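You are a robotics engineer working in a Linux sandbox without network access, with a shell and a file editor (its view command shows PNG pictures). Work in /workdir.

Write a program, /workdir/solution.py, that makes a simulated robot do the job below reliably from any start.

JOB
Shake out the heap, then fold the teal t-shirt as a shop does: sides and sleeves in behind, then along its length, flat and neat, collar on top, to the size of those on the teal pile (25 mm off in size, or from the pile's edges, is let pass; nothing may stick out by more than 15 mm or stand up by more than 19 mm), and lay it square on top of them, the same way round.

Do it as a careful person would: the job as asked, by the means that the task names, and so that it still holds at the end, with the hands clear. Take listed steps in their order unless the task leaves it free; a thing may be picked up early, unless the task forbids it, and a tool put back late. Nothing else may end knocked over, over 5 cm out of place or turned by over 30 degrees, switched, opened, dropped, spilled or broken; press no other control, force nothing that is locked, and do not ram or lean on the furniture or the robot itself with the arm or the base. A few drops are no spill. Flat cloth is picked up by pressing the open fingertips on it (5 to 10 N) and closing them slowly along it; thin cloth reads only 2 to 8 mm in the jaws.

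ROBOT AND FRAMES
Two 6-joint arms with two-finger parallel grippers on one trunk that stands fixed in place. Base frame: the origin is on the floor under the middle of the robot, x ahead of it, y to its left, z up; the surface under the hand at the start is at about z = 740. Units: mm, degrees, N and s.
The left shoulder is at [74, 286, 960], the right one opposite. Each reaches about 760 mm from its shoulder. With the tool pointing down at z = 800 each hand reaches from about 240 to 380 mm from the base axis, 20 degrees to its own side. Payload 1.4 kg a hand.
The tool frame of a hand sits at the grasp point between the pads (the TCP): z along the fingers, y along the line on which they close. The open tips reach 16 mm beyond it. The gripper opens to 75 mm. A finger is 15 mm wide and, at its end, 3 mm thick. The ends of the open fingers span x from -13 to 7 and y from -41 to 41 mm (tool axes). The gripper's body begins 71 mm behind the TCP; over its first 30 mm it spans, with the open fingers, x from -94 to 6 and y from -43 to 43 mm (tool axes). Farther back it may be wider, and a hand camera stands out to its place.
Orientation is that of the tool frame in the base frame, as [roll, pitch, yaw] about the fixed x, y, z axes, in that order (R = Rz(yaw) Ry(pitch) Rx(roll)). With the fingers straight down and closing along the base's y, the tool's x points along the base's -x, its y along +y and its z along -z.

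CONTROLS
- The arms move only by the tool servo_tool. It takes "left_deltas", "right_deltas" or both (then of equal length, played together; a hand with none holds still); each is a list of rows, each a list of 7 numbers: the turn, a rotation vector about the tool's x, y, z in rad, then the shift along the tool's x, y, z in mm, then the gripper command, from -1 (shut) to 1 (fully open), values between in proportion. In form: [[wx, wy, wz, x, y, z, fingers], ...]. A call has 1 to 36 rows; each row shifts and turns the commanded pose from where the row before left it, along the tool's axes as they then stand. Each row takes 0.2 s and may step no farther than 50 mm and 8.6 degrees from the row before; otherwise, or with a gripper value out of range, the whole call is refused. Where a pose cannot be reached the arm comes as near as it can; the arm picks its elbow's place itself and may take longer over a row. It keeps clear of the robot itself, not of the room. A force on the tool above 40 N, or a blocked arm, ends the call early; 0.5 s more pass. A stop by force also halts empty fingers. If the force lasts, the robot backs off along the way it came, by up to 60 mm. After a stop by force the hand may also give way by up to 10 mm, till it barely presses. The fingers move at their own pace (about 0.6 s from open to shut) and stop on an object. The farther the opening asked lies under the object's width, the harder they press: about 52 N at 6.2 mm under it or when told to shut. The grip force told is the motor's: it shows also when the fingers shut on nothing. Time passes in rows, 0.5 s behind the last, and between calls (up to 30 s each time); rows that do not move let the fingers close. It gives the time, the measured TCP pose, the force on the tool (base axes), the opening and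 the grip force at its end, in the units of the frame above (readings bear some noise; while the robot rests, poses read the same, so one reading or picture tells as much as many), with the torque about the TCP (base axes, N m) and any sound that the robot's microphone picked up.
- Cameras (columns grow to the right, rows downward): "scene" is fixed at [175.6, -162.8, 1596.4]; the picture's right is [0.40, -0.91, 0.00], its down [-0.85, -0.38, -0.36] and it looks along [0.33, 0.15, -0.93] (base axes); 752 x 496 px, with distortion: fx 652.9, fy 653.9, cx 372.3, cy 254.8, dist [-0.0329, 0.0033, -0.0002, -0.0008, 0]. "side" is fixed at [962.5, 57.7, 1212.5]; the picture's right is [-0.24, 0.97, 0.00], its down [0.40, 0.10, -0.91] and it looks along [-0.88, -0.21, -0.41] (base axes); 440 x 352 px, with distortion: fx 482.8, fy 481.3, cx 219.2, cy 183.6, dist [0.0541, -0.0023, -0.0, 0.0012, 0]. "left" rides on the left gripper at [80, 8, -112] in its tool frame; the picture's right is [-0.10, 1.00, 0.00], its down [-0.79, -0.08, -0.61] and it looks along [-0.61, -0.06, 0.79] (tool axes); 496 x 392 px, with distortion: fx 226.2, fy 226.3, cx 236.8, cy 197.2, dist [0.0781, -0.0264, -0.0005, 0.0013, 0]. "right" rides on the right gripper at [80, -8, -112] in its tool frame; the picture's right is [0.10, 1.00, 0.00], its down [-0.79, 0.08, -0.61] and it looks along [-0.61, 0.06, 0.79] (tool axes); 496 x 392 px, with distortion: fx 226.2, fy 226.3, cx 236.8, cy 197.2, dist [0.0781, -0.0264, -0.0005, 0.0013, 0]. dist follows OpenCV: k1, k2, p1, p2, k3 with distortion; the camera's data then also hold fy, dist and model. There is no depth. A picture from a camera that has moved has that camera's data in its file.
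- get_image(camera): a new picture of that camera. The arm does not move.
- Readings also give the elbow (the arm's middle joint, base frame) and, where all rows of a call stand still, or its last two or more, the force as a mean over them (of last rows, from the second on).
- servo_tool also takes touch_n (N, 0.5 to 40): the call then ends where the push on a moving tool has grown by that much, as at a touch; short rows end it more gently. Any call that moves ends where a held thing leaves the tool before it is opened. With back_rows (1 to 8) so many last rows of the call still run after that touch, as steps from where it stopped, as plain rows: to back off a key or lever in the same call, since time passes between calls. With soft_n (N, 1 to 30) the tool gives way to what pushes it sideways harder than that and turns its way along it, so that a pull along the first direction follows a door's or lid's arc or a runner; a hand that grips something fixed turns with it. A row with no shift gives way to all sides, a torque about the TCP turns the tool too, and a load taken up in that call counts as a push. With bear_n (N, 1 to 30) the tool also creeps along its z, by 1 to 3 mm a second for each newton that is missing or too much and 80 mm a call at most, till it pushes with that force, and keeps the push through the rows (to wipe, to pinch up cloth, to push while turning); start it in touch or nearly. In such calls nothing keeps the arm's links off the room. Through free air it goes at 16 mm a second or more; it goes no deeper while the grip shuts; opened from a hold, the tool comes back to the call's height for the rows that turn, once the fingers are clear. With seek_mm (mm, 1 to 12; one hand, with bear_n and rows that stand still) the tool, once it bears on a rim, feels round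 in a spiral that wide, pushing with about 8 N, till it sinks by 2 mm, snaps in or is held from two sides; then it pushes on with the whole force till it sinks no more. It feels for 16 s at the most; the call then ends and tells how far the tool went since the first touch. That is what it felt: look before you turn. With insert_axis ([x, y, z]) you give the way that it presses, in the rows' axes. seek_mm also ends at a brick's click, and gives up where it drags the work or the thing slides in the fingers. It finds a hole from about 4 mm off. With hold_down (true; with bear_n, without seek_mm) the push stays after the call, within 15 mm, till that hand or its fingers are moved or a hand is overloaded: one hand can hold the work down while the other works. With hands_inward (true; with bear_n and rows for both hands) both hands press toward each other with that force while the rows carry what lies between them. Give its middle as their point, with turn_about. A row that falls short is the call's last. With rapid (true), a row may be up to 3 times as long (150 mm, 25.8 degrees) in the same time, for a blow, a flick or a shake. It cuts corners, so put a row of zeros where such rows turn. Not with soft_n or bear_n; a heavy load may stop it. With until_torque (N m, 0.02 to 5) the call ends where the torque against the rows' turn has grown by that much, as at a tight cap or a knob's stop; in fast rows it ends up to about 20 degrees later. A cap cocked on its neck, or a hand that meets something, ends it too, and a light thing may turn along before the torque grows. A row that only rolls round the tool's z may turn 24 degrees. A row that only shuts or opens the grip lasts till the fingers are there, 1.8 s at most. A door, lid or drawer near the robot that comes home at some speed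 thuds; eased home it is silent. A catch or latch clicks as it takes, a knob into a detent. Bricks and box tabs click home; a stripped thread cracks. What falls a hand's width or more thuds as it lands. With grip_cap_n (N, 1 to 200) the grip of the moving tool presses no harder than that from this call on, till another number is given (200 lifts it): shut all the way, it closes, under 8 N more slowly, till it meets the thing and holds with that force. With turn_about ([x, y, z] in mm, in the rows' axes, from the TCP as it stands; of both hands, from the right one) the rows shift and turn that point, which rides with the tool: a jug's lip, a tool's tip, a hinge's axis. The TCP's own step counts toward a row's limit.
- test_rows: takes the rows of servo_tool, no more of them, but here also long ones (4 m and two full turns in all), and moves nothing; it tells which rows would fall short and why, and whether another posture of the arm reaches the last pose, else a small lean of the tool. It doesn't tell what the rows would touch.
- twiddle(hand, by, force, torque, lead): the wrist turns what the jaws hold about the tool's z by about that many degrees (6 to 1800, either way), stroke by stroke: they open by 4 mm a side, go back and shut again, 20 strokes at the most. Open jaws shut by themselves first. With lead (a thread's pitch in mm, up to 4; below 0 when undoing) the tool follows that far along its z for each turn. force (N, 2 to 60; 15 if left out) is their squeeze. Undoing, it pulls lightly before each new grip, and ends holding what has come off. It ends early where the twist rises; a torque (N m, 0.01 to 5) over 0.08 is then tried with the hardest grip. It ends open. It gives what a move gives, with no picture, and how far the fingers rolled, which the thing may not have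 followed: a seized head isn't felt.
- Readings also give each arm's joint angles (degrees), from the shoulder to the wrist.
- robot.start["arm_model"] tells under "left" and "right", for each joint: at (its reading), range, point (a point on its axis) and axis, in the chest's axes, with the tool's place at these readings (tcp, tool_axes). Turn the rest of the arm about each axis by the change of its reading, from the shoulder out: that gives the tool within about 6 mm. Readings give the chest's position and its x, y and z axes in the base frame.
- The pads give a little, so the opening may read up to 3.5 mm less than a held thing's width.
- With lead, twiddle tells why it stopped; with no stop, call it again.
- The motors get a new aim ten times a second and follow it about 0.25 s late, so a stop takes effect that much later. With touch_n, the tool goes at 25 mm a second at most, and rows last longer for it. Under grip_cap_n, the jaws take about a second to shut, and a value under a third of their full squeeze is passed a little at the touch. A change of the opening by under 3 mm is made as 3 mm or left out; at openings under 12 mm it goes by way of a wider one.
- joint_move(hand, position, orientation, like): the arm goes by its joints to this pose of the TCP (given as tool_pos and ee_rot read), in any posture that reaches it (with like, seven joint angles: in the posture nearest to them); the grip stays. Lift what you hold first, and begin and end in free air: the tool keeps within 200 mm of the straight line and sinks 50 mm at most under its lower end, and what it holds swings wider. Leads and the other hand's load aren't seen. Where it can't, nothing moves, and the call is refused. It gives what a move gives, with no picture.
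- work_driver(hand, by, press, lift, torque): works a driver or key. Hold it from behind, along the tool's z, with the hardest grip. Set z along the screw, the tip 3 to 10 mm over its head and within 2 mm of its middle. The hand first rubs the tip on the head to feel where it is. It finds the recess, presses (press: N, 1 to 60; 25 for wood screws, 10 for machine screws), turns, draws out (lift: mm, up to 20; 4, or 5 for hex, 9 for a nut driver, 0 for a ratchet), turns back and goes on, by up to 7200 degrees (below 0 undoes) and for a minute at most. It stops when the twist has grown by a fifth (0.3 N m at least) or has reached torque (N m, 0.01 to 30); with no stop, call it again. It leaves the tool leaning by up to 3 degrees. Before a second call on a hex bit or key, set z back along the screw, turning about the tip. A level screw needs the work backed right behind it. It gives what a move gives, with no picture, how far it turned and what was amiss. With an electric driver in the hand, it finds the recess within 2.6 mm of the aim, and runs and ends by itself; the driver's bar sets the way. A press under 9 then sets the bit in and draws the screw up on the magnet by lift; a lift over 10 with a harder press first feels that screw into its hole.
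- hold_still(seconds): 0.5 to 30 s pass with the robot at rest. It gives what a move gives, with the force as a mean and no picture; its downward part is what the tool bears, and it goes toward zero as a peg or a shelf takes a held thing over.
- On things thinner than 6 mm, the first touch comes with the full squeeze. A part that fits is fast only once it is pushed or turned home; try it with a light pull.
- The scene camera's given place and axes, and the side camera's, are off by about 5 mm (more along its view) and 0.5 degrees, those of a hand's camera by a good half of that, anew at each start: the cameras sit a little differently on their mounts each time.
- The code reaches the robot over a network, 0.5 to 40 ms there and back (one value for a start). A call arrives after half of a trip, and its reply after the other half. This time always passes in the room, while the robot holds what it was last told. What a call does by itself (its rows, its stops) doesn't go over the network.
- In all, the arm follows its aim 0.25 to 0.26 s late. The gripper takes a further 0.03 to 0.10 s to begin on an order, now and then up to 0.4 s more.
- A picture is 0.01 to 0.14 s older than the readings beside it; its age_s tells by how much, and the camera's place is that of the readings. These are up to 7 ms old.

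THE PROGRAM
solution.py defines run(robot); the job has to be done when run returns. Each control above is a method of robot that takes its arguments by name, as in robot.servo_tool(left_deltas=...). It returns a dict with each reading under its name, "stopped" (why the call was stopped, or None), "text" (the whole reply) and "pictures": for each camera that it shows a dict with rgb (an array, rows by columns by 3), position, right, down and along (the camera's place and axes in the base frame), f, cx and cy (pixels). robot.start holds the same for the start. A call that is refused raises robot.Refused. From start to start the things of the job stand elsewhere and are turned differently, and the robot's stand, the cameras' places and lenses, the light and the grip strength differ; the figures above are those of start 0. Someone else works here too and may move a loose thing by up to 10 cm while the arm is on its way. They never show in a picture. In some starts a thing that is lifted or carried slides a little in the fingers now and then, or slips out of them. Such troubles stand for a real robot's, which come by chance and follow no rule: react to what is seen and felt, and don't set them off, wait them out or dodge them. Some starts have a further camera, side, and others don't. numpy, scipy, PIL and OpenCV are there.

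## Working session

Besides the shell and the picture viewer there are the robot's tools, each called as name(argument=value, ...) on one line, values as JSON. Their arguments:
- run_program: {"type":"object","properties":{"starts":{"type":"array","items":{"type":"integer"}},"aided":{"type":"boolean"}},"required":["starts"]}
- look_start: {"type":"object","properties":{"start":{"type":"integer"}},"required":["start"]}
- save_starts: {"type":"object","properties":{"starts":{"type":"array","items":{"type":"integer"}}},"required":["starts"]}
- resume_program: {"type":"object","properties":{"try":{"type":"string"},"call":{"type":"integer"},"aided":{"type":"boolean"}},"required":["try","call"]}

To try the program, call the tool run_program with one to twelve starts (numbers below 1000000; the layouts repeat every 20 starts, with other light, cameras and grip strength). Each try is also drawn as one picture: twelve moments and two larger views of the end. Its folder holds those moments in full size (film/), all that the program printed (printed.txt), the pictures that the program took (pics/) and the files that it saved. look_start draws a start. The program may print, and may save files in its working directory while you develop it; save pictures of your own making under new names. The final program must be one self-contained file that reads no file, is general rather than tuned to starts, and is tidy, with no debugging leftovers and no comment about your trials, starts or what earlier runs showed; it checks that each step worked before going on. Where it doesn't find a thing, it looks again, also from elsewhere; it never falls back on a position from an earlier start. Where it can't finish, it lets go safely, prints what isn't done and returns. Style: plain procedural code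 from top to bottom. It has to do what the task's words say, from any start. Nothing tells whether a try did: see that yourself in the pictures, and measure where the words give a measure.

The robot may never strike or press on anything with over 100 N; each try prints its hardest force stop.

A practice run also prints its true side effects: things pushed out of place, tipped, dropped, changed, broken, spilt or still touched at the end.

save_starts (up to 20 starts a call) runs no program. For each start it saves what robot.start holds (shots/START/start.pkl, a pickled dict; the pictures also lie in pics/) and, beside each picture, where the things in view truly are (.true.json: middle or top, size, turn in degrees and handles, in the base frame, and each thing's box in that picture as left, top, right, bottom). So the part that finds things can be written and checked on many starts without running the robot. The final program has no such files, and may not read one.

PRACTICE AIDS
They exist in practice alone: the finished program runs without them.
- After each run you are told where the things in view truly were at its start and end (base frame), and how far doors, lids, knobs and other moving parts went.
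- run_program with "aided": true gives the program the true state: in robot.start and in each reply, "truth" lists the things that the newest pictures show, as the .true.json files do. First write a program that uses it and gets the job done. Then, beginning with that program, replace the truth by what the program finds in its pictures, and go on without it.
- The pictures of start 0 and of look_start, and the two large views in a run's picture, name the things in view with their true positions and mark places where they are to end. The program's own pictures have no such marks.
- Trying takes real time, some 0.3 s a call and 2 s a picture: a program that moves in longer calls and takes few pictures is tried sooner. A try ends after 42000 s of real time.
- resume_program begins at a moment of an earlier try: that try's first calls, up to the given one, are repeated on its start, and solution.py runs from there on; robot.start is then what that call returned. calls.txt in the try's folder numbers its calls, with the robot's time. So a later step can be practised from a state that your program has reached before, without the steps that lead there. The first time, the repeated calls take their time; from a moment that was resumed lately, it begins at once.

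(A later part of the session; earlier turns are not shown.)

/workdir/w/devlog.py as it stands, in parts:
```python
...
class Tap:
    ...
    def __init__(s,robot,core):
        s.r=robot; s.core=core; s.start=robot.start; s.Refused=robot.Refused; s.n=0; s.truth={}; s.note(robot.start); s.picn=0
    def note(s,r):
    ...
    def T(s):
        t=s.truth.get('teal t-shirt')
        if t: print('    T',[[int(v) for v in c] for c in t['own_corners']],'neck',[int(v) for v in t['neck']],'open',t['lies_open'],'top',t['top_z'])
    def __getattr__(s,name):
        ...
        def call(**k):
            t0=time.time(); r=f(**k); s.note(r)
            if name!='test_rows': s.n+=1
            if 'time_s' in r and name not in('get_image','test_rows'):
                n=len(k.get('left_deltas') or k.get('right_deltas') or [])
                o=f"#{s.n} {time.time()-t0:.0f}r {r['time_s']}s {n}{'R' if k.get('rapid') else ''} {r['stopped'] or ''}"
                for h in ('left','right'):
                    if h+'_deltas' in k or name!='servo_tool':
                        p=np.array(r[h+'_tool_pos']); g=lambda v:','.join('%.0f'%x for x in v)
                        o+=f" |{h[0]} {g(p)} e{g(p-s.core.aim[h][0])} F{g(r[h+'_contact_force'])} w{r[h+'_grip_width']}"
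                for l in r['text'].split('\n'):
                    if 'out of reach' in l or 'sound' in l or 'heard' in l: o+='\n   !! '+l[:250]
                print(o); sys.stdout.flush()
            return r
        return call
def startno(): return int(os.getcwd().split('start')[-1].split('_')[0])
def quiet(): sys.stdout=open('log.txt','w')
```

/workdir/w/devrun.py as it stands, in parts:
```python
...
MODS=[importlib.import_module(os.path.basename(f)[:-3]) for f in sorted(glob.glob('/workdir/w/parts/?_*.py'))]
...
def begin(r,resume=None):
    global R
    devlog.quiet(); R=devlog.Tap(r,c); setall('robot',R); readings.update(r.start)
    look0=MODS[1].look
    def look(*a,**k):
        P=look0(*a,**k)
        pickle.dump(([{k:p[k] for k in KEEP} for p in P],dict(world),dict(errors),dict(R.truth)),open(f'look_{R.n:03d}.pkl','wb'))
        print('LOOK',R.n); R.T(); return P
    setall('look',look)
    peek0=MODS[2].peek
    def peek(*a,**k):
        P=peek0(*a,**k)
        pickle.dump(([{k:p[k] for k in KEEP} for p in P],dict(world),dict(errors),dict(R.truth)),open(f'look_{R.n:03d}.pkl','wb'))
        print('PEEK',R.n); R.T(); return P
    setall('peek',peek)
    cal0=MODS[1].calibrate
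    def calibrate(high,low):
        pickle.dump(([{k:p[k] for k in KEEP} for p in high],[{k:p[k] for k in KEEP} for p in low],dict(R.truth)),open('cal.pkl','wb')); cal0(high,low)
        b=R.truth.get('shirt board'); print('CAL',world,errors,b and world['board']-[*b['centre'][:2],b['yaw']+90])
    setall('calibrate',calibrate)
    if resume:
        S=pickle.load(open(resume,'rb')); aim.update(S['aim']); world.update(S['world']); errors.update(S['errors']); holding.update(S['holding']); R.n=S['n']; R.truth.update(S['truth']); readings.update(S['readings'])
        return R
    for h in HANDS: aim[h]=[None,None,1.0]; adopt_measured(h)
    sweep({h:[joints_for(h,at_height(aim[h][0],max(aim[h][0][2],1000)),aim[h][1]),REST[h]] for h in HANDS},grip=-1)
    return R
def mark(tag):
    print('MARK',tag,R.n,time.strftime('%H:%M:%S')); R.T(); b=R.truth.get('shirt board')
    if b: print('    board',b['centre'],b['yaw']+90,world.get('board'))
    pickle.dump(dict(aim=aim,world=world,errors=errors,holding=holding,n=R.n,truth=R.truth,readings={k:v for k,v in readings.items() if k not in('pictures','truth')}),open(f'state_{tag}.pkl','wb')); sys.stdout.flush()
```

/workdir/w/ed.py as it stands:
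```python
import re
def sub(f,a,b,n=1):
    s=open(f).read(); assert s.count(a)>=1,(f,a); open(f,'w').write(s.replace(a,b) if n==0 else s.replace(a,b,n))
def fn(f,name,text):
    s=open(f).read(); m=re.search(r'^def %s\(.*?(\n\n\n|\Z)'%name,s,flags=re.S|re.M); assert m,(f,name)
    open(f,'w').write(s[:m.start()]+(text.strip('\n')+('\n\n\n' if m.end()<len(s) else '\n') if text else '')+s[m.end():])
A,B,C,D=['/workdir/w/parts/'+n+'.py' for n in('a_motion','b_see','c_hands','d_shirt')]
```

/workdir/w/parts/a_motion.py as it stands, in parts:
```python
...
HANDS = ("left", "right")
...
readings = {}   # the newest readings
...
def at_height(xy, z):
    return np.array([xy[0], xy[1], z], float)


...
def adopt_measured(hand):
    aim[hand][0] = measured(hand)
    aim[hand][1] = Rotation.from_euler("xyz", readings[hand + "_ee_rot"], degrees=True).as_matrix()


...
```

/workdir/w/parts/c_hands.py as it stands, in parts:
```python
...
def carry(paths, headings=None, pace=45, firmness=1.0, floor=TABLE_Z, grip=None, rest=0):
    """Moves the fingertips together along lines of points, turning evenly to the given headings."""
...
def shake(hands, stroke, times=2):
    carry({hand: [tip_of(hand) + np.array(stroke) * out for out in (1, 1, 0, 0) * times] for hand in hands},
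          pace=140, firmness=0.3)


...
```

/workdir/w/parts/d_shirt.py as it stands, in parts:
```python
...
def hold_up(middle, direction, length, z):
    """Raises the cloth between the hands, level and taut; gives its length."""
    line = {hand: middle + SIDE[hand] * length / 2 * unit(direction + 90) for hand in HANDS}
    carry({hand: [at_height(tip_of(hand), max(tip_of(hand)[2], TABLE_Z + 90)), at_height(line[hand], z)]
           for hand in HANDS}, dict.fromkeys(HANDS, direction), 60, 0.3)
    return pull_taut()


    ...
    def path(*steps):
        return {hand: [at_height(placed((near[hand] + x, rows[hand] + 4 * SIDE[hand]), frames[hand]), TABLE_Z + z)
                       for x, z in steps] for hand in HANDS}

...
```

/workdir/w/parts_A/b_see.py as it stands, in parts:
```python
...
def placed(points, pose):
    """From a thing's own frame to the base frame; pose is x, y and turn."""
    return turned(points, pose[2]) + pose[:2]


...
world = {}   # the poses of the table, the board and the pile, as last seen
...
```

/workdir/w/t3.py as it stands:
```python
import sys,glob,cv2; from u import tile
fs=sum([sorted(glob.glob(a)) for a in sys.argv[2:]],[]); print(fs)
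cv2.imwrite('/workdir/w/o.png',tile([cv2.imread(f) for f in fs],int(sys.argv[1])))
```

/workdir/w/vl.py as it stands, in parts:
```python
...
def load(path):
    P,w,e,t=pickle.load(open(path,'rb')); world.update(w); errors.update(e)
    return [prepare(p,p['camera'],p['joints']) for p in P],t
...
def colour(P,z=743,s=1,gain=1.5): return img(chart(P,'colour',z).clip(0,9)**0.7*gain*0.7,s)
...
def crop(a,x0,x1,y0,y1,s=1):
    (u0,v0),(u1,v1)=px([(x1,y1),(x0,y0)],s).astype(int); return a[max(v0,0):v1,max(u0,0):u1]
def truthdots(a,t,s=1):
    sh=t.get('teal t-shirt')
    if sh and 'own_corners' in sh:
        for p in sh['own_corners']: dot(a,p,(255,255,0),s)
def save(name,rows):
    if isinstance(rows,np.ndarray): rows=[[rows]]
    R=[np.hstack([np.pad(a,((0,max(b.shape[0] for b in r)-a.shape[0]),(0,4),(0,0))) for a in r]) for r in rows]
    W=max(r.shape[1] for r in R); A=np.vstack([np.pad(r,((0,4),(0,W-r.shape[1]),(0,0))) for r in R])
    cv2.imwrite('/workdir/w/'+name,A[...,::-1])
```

run_program(starts=[32,33], aided=true)

```text
start 32: the program ran to its end; ended at 140 s after 101 calls; force stops 0; side effects: shirt board was pushed out of place; shop shirt is still touched; picture: runs/017_start32/film.png
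truly, at the start (base frame, mm): teal t-shirt middle [468.0, 49.0, 784.0], its own corners (two of the hem, then the upper outer ends) [[500.0, -40.0, 744.0], [448.0, 55.0, 742.0], [610.0, 3.0, 752.0], [428.0, -33.0, 741.0]], the middle of its top edge [472.0, 163.0, 745.0], 12% lying open
truly, at the end (base frame, mm): teal t-shirt middle [427.0, 150.0, 746.0], its own corners (two of the hem, then the upper outer ends) [[240.0, -222.0, 749.0], [493.0, 34.0, 753.0], [742.0, 336.0, 747.0], [328.0, 255.0, 743.0]], the middle of its top edge [381.0, 424.0, 742.0], 72% lying open; folded teal t-shirt middle [516.0, -474.0, 777.0], turned -78.0 degrees; folded teal t-shirt middle [523.0, -478.0, 758.0], turned -80.0 degrees; shirt board middle [525.0, -476.0, 744.0], turned -79.0 degrees
truly, parts that move: smoked cupboard door turns from 0 (shut) to 110 (open) degrees: 0 at the start, 0 to 0 on the way, 0 at the end

start 33: the program ran to its end; ended at 112 s after 84 calls; force stops 0; side effects: shirt board was pushed out of place; shop shirt is still touched; picture: runs/017_start33/film.png
truly, at the start (base frame, mm): teal t-shirt middle [526.0, 46.0, 784.0], its own corners (two of the hem, then the upper outer ends) [[502.0, 137.0, 744.0], [546.0, 39.0, 742.0], [388.0, 103.0, 752.0], [573.0, 125.0, 741.0]], the middle of its top edge [514.0, -67.0, 745.0], 12% lying open
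truly, at the end (base frame, mm): teal t-shirt middle [621.0, -7.0, 752.0], its own corners (two of the hem, then the upper outer ends) [[484.0, -210.0, 743.0], [460.0, 259.0, 742.0], [748.0, 307.0, 761.0], [717.0, -336.0, 815.0]], the middle of its top edge [678.0, -15.0, 747.0], 61% lying open; folded teal t-shirt middle [542.0, -479.0, 777.0], turned -79.0 degrees; folded teal t-shirt middle [550.0, -483.0, 758.0], turned -81.0 degrees; shirt board middle [551.0, -482.0, 744.0], turned -80.0 degrees
truly, parts that move: smoked cupboard door turns from 0 (shut) to 110 (open) degrees: 0 at the start, 0 to 0 on the way, 0 at the end
```

```bash
cd /workdir/runs; for s in 32 33; do echo "=== $s"; sed -n '/MARK make_room/,$p' 017_start$s/log.txt | tail -n +14 | cut -c1-180; done
```

```text
=== 32
#60 49r 78.2s 16R  |l 338,-47,1489 e5,-6,-13 F-1,0,-1 w3.2
#61 38r 80.9s 8R  |l 336,-42,1495 e4,-1,-7 F-1,1,-3 w3.2
#62 44r 83.7s 11  |l 409,289,1276 e0,-2,-6 F2,0,3 w3.2
#63 24r 85.6s 7R  |r 156,-93,1024 e0,3,3 F1,-0,1 w0.0
#65 21r 87.1s 4R  |r 341,-82,1030 e-1,-3,1 F-3,-2,-3 w0.0
PEEK 66
    T [[346, -7, 742], [458, 160, 771], [414, 286, 1252], [457, 66, 746]] neck [344, 281, 935] open 0.13 top 1269.0
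#67 21r 88.6s 4R  |r 362,0,830 e4,-1,7 F-1,-1,0 w53.0
#68 10r 89.6s 2  |r 362,2,779 e3,0,7 F0,0,2 w53.0
#69 12r 90.7s 3  |r 365,6,759 e9,4,21 F-1,-2,8 w52.9
#70 78r 96.3s 1  |r 371,15,760 e14,14,21 F-1,0,7 w3.2
MARK shake_out 70 21:26:11
    T [[362, 13, 745], [458, 160, 770], [414, 286, 1252], [460, 67, 744]] neck [341, 276, 936] open 0.13 top 1269.0
    board [525.0, -476.0, 744.0] 11.0 [ 522.6 -477.6   11.2]
#71 44r 99.1s 11R  |l 430,357,1309 e-1,-6,-4 F-1,-1,-3 w3.2 |r 438,-249,1276 e-0,2,-7 F-2,0,-5 w3.0
#72 15r 100.0s 1  |l 431,378,1311 e0,-7,-1 F-1,-2,-4 w3.2 |r 440,-268,1276 e2,3,-6 F2,1,2 w3.0
#73 11r 100.9s 1  |l 430,398,1311 e-0,-7,-1 F-1,-2,-5 w3.2 |r 439,-286,1276 e1,4,-7 F1,1,0 w3.0
#74 11r 101.6s 1  |l 432,416,1302 e2,-9,-8 F1,-2,-2 w3.2 |r 439,-302,1276 e1,6,-7 F0,2,0 w3.0
#75 16r 102.5s 1  |l 428,429,1311 e-1,-13,1 F-2,-3,-4 w3.2 |r 439,-315,1276 e1,10,-6 F2,3,4 w3.0
#76 10r 103.2s 1  |l 428,437,1309 e-1,-18,-1 F-1,-4,-3 w3.2 |r 437,-323,1279 e-1,13,-4 F-1,4,-4 w3.0
diagonal 756.2346027599554
#77 30r 105.4s 8R  |l 430,438,1306 e1,-18,-4 F-1,-3,-2 w3.2 |r 438,-324,1272 e0,13,-11 F-0,2,-1 w3.0
#78 26r 107.4s 6  |l 225,391,1207 e0,-12,1 F1,-2,-0 w3.2 |r 241,-360,1186 e-1,10,1 F1,2,2 w3.0
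#79 40r 111.5s 17R  |l 725,378,842 e-0,-12,6 F-6,-3,0 w3.2 |r 730,-370,819 e-3,8,3 F1,1,0 w3.0
#80 8r 112.5s 1  |l 727,384,843 e1,-5,7 F-5,-1,-0 w30.3
#81 11r 113.7s 3  |l 724,389,953 e1,-1,-9 F-4,0,-1 w30.3
#82 23r 116.3s 10R  |l 191,77,1045 e3,-2,1 F0,-1,1 w0.0
#84 12r 117.7s 4R  |l 391,85,1052 e2,0,3 F-0,0,-0 w0.0
PEEK 85
    T [[731, -384, 810], [496, -92, 751], [692, 337, 751], [361, -124, 741]] neck [507, 222, 742] open 0.56 top 829.0
sleeve [ 980.5 -300.    42.4] 0.7961165048543689
shoulder [ 985.1 -293.7   43.1] 0.847457627118644
#86 22r 119.5s 5R  |l 422,88,832 e3,-2,7 F-1,-0,1 w52.5
#87 13r 120.4s 2  |l 422,88,780 e4,-3,8 F0,-0,0 w52.5
#88 17r 121.6s 3  |l 424,86,758 e8,-6,18 F-1,1,5 w52.4
#89 23r 122.9s 1  |l 432,79,759 e16,-14,19 F-0,1,7 w2.3
#90 50r 125.9s 12R  |l 469,365,1310 e-1,-9,-3 F-2,-1,-5 w2.3 |r 522,-217,1277 e1,8,-5 F-2,0,-3 w3.0
#91 14r 126.9s 1  |l 467,377,1310 e-2,-14,-2 F0,-3,1 w2.3 |r 523,-226,1273 e1,15,-8 F3,2,4 w3.0
#92 11r 127.6s 1  |l 467,383,1309 e-1,-18,-4 F-1,-3,-2 w2.3 |r 523,-232,1273 e0,18,-9 F1,3,1 w3.1
line 614.1620966153821
#93 13r 129.0s 4R  |l 467,384,1314 e-0,-17,2 F-1,-2,-3 w2.3 |r 518,-233,1287 e-5,17,6 F-0,4,1 w3.0
#94 16r 131.0s 6R  |l 711,394,1241 e2,-10,-7 F-5,-2,-4 w2.3 |r 782,-201,1197 e3,19,-17 F2,2,-0 w3.0
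#95 53r 135.3s 18R  |l 250,370,764 e6,-10,3 F1,-2,2 w2.3 |r 295,-250,763 e6,7,4 F0,1,2 w3.0
MARK spread_out 95 21:34:24
    T [[281, -255, 749], [495, 30, 753], [742, 336, 747], [330, 248, 742]] neck [379, 419, 742] open 0.71 top 781.0
    board [525.0, -476.0, 744.0] 11.0 [ 522.6 -477.6   11.2]
#96 15r 136.3s 1  |r 294,-254,762 e5,3,3 F-1,1,-0 w30.0
#97 15r 137.8s 5  |r 286,-257,948 e-1,1,-3 F-1,1,-2 w30.0
#98 11r 139.0s 3R  |r 322,-238,1040 e0,-0,-0 F-1,-1,-2 w0.0
#100 11r 140.2s 3R  |r 470,-234,1028 e-1,2,-1 F-2,0,-1 w0.0
PEEK 101
    T [[240, -222, 749], [493, 34, 753], [742, 336, 747], [328, 255, 743]] neck [381, 424, 742] open 0.72 top 781.0
hem [ 407.3 -182.4   31.2] 0.5588235294117647
Traceback (most recent call last):
  File "solution.py", line 10, in run
    step(); mark(step.__name__)
    ~~~~^^
  File "/workdir/w/parts/d_shirt.py", line 197, in fold_near_side
    raise Trouble("the hem does not lie open")
a_motion.Trouble: the hem does not lie open
=== 33
#60 44r 78.3s 15R  |l 367,-53,1468 e0,-5,-13 F-1,0,-2 w3.6
#61 48r 80.9s 9R  |l 366,-51,1474 e-1,-3,-7 F0,1,-4 w3.6
#62 48r 83.9s 11  |l 427,287,1256 e0,-4,-6 F3,-0,3 w3.6
#63 18r 85.8s 7R  |r 156,-77,1033 e0,3,0 F1,1,1 w0.0
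#65 16r 87.1s 4R  |r 352,-70,1041 e-1,-2,0 F-1,-2,-1 w0.0
PEEK 66
    T [[437, 90, 741], [429, 372, 744], [413, 278, 1241], [479, 77, 746]] neck [372, 279, 958] open 0.12 top 1280.0
#67 13r 88.8s 5R  |r 487,82,833 e2,-2,7 F2,2,2 w52.8
#68 10r 89.7s 2  |r 489,83,783 e3,-1,9 F1,0,-0 w52.8
#69 11r 90.8s 3  |r 498,93,762 e14,8,28 F-2,-4,6 w52.8
#70 15r 92.1s 1  |r 498,96,762 e14,12,28 F-1,0,3 w2.4
MARK shake_out 70 21:24:54
    T [[447, 85, 742], [431, 370, 744], [413, 278, 1241], [488, 84, 746]] neck [376, 274, 956] open 0.12 top 1280.0
    board [551.0, -482.0, 744.0] 10.0 [ 549.1 -482.2   10. ]
#71 43r 95.1s 12R  |l 444,330,1293 e-3,-6,-1 F-2,-2,-4 w3.6 |r 435,-241,1296 e1,5,-4 F-2,1,-4 w2.4
#72 11r 95.8s 1  |l 446,349,1292 e-1,-7,-2 F-2,-1,-5 w3.6 |r 437,-259,1296 e2,6,-5 F2,2,2 w2.4
#73 9r 96.5s 1  |l 446,364,1292 e-1,-11,-2 F-2,-3,-5 w3.6 |r 435,-276,1294 e1,8,-6 F2,2,2 w2.4
#74 7r 97.2s 1  |l 448,375,1286 e2,-15,-7 F2,-2,3 w3.6 |r 436,-286,1294 e1,13,-6 F-1,2,-1 w2.8
#75 9r 98.0s 1  |l 444,379,1291 e-2,-22,-2 F-0,-4,-2 w3.6 |r 436,-293,1295 e1,16,-5 F-1,3,-4 w2.8
diagonal 668.5176749271595
#76 28r 100.1s 8R  |l 446,382,1284 e-1,-18,-9 F0,-3,-1 w3.6 |r 440,-292,1290 e5,17,-11 F0,3,-2 w2.8
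#77 24r 101.9s 6  |l 244,327,1199 e-2,-12,1 F0,-4,1 w3.6 |r 236,-338,1202 e-1,10,0 F0,4,2 w2.4
#78 64r 106.2s 17R  |l 730,323,824 e-2,-13,4 F-8,-1,-0 w3.6 |r 731,-337,836 e1,11,6 F2,1,0 w2.4
#79 15r 107.3s 1  |l 733,333,827 e1,-3,7 F3,0,0 w29.6
#80 9r 108.4s 3  |l 735,334,938 e2,-3,-5 F-4,0,-1 w29.6
#81 26r 110.9s 10R  |l 190,94,1036 e2,-2,3 F0,-0,2 w0.0
#83 10r 112.4s 4R  |l 365,87,1034 e-1,2,2 F-0,0,0 w0.0
PEEK 84
    T [[484, -210, 743], [460, 259, 742], [748, 307, 761], [717, -336, 815]] neck [678, -15, 747] open 0.61 top 832.0
sleeve [1028.9 -238.5   56.2] 0.42718446601941745
shoulder [1031.3 -208.5   57. ] 0.4576271186440678
Traceback (most recent call last):
  File "solution.py", line 10, in run
    step(); mark(step.__name__)
    ~~~~^^
  File "/workdir/w/parts/d_shirt.py", line 184, in spread_out
    raise Trouble("the shoulder does not lie open")
a_motion.Trouble: the shoulder does not lie open
```

```bash
cd /workdir/w; cat > lk.py <<'EOF'
"""lk.py cols run_start:n ... : maps of looks"""
from vl import *
args=sys.argv[1:]; S=1; box=(100,950,-600,600)
if args[0].startswith('-s'): S=int(args.pop(0)[2:])
if args[0].startswith('-b'): box=eval(args.pop(0)[2:])
cols=int(args.pop(0)); ims=[]
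for a in args:
    r,ns=a.split(':'); r,s=r.split('_'); d=glob.glob(f'/workdir/runs/{int(r):03d}_start{s}')[0]
    fs=[f'{d}/look_{int(n):03d}.pkl' for n in ns.split(',')] if ns[0]!='>' else [f for f in sorted(glob.glob(d+'/look_*')) if int(f[-7:-4])>int(ns[1:])]
    for f in fs:
        P,t=load(f); m=colour(P,745,S,1.3); truthdots(m,t,S); m=crop(m,*box,S).copy(); cv2.putText(m,f'{r}_{s}:{f[-7:-4]}',(4,14),0,.5,(255,255,0)); ims.append(m)
save('o.png',[ims[i:i+cols] for i in range(0,len(ims),cols)])
EOF
python3 lk.py 3 17_32:66,85,101 17_33:66,84
```

```text
(no output)
```

View /workdir/w/o.png

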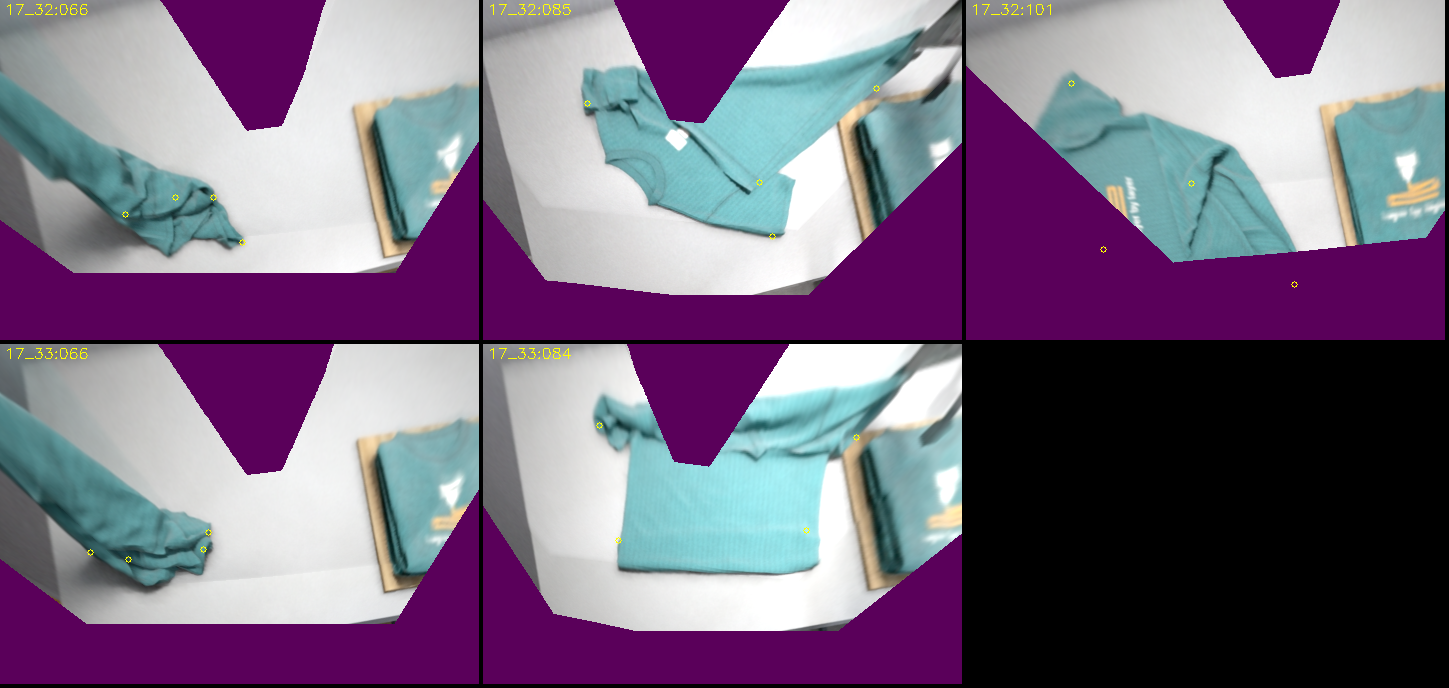

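View /workdir/runs/017_start32/film.png

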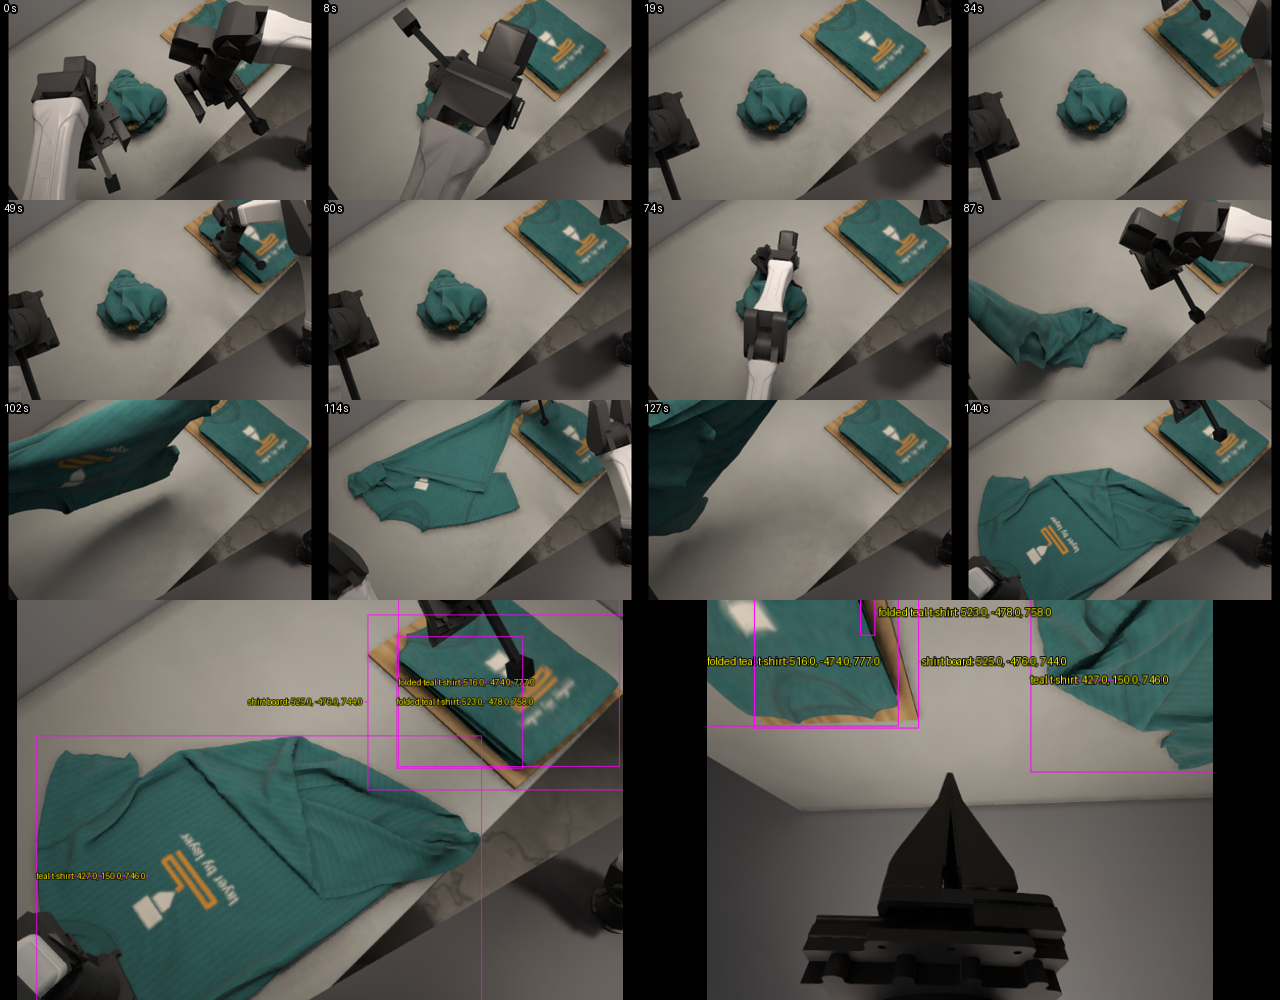

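```bash
cd /workdir/w; ls ../runs/017_start32/film ../runs/017_start32/pics; python3 t3.py 2 ../runs/017_start32/film/{08,09,10,11}*
```

```text
../runs/017_start32/film:
00_0s.png
01_8s.png
02_19s.png
03_34s.png
04_49s.png
05_60s.png
06_74s.png
07_87s.png
08_102s.png
09_114s.png
10_127s.png
11_140s.png

../runs/017_start32/pics:
000_left.json
000_left.png
000_right.json
000_right.png
000_scene.json
000_scene.png
000_side.json
000_side.png
002_scene.json
002_scene.png
004_left.json
004_left.png
005_right.json
005_right.png
008_left.json
008_left.png
009_right.json
009_right.png
012_left.json
012_left.png
013_right.json
013_right.png
016_left.json
016_left.png
017_right.json
017_right.png
019_left.json
019_left.png
020_right.json
020_right.png
022_left.json
022_left.png
023_right.json
023_right.png
034_left.json
034_left.png
035_right.json
035_right.png
038_left.json
038_left.png
039_right.json
039_right.png
049_left.json
049_left.png
050_right.json
050_right.png
052_left.json
052_left.png
053_right.json
053_right.png
057_left.json
057_left.png
058_right.json
058_right.png
061_left.json
061_left.png
062_right.json
062_right.png
064_scene.json
064_scene.png
076_right.json
076_right.png
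079_right.json
079_right.png
100_left.json
100_left.png
102_left.json
102_left.png
119_right.json
119_right.png
121_right.json
121_right.png
['../runs/017_start32/film/08_102s.png', '../runs/017_start32/film/09_114s.png', '../runs/017_start32/film/10_127s.png', '../runs/017_start32/film/11_140s.png']
```

View /workdir/w/o.png

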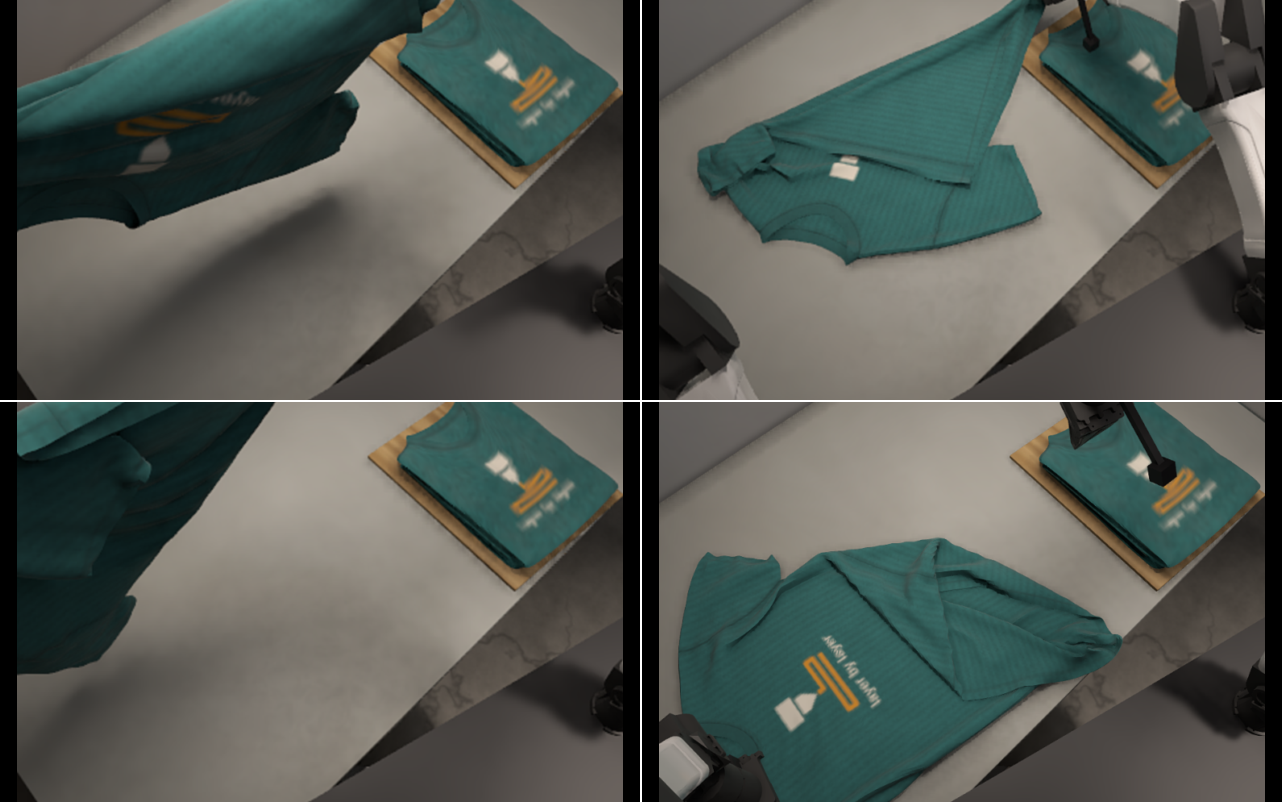

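```bash
cd /workdir/w; python3 - <<'EOF'
from ed import *
sub('devlog.py',"                print(o); sys.stdout.flush()","                print(o)\n                if s.core.holding and n>1: s.T()\n                sys.stdout.flush()\n                if s.hook: s.hook()")
sub('devlog.py',"s.picn=0","s.picn=0; s.hook=None")
sub('devrun.py',"    look0=MODS[1].look","    os.makedirs('st',exist_ok=True); R.hook=lambda:dump(f'st/{R.n}.pkl')\n    look0=MODS[1].look")
s=open('devrun.py').read()
s=s[:s.index("    pickle.dump(dict(aim=aim")]+'''    dump(f'st/{R.n}.pkl'); sys.stdout.flush()
def dump(f):
    pickle.dump(dict(aim=aim,world=world,errors=errors,holding=holding,n=R.n,truth=R.truth,readings={k:v for k,v in readings.items() if k not in('pictures','truth')}),open(f,'wb'))
def snap(cams=('side',)):
    for cam in cams:
        try: cv2.imwrite(f'snap_{R.n+1:03d}_{cam}.png',R.get_image(camera=cam)['pictures'][cam]['rgb'][...,::-1])
        except R.Refused: pass
'''
open('devrun.py','w').write(s)
EOF
cat > ../solution.py <<'EOF'
import sys; sys.path.insert(0,'/workdir/w')
import devrun; from devrun import mark, snap
from d_shirt import *
import d_shirt as d, traceback
def run(r):
    R=devrun.begin(r,'/workdir/runs/017_start32/state_shake_out.pkl'); R.n=89; readings.update(r.start)
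    for h in HANDS: adopt_measured(h)
    try:
        bed=world['bed']
        length = hold_up(placed((100, 340), bed), bed[2], 600, 1290); snap(('side','scene'))
        shake(HANDS,(0,0,-130),2); snap()
        shake(HANDS,(-130,0,0),2); snap()
        m=placed((0, 340), bed)
        carry({'left':[at_height(m+(0,215),1430)],'right':[at_height(m-(0,215),1000)]},pace=60,firmness=.3); snap()
        shake(HANDS,(0,0,-130),2); snap()
        length = hold_up(placed((100, 340), bed), bed[2], 600, 1290); snap(('side','scene'))
    except Exception: traceback.print_exc(file=sys.stdout)
EOF
```

```text
(no output)
```

resume_program(try="017_start32", call=89, aided=true)

```text
start 32: the program ran to its end; ended at 135 s after 10 calls; force stops 0; side effects: shirt board was pushed out of place; shop shirt is still touched; picture: runs/018_start32/film.png
truly, at the start (base frame, mm): teal t-shirt middle [468.0, 49.0, 784.0], its own corners (two of the hem, then the upper outer ends) [[500.0, -40.0, 744.0], [448.0, 55.0, 742.0], [610.0, 3.0, 752.0], [428.0, -33.0, 741.0]], the middle of its top edge [472.0, 163.0, 745.0], 12% lying open
truly, at the end (base frame, mm): teal t-shirt middle [432.0, 175.0, 1096.0], its own corners (two of the hem, then the upper outer ends) [[400.0, -151.0, 982.0], [513.0, 114.0, 742.0], [463.0, 274.0, 956.0], [369.0, 254.0, 1205.0]], the middle of its top edge [461.0, 291.0, 1332.0], 14% lying open; folded teal t-shirt middle [516.0, -474.0, 777.0], turned -78.0 degrees; folded teal t-shirt middle [523.0, -478.0, 758.0], turned -80.0 degrees; shirt board middle [525.0, -476.0, 744.0], turned -79.0 degrees
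truly, parts that move: smoked cupboard door turns from 0 (shut) to 110 (open) degrees: 0 at the start, 0 to 0 on the way, 0 at the end
```

```bash
cd /workdir/w; cat ../runs/018*/log.txt | cut -c1-170; python3 t3.py 4 ../runs/018*/snap*side*
```

```text
#90 29r 126.0s 12R  |l 481,351,1305 e11,-23,-7 F-3,-2,-5 w2.3 |r 523,-216,1268 e2,9,-14 F-2,-0,-3 w3.0
    T [[520, -220, 1262], [472, 175, 1225], [569, 357, 819], [466, 254, 1093]] neck [504, 394, 1187] open 0.16 top 1310.0
#93 26r 129.2s 12R  |l 484,355,1302 e15,-19,-11 F-3,-1,-4 w2.3 |r 519,-217,1275 e-2,8,-6 F-2,0,-4 w3.0
    T [[517, -221, 1269], [490, 173, 1246], [537, 355, 809], [454, 251, 1095]] neck [493, 393, 1181] open 0.15 top 1306.0
#95 23r 131.6s 8R  |l 489,352,1296 e19,-22,-17 F2,0,0 w2.3 |r 524,-214,1267 e3,11,-15 F3,2,5 w3.0
    T [[521, -216, 1260], [643, -179, 930], [503, 337, 800], [461, 253, 1085]] neck [469, 361, 1174] open 0.22 top 1299.0
#97 16r 133.5s 6R  |l 408,252,1428 e25,-29,-20 F0,1,-4 w2.3 |r 411,-148,993 e7,4,-6 F2,2,1 w3.0
    T [[404, -150, 981], [504, 101, 742], [465, 225, 953], [372, 267, 1200]] neck [472, 259, 1328] open 0.13 top 1438.0
#99 16r 135.2s 12R  |l 405,253,1433 e23,-28,-14 F-0,-1,-2 w2.3 |r 410,-149,995 e5,3,-11 F-3,-0,-2 w3.0
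   !! left hand out of reach, approached as far as the arm can: row 5 (row 5: the arm is stretched; short by 5.0 mm and 0.0 degrees)
    T [[400, -150, 982], [512, 114, 742], [463, 274, 957], [369, 254, 1205]] neck [460, 291, 1332] open 0.14 top 1444.0
Traceback (most recent call last):
  File "solution.py", line 15, in run
    shake(HANDS,(0,0,-130),2); snap()
    ~~~~~^^^^^^^^^^^^^^^^^^^^
  File "/workdir/w/parts/c_hands.py", line 160, in shake
    carry({hand: [tip_of(hand) + np.array(stroke) * out for out in (1, 1, 0, 0) * times] for hand in hands},
    ~~~~~^^^^^^^^^^^^^^^^^^^^^^^^^^^^^^^^^^^^^^^^^^^^^^^^^^^^^^^^^^^^^^^^^^^^^^^^^^^^^^^^^^^^^^^^^^^^^^^^^^^
  File "/workdir/w/parts/c_hands.py", line 77, in carry
    sweep(routes, 140, grip, rest)
    ~~~~~^^^^^^^^^^^^^^^^^^^^^^^^^
  File "/workdir/w/parts/a_motion.py", line 165, in sweep
    play({hand: path + path[-1:] * rest for hand, path in poses.items()}, grip)
    ~~~~^^^^^^^^^^^^^^^^^^^^^^^^^^^^^^^^^^^^^^^^^^^^^^^^^^^^^^^^^^^^^^^^^^^^^^^
  File "/workdir/w/parts/a_motion.py", line 144, in play
    raise Trouble(reply["stopped"] or "an arm fell short of its aim")
a_motion.Trouble: an arm fell short of its aim
['../runs/018_start32/snap_091_side.png', '../runs/018_start32/snap_094_side.png', '../runs/018_start32/snap_096_side.png', '../runs/018_start32/snap_098_side.png']
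```

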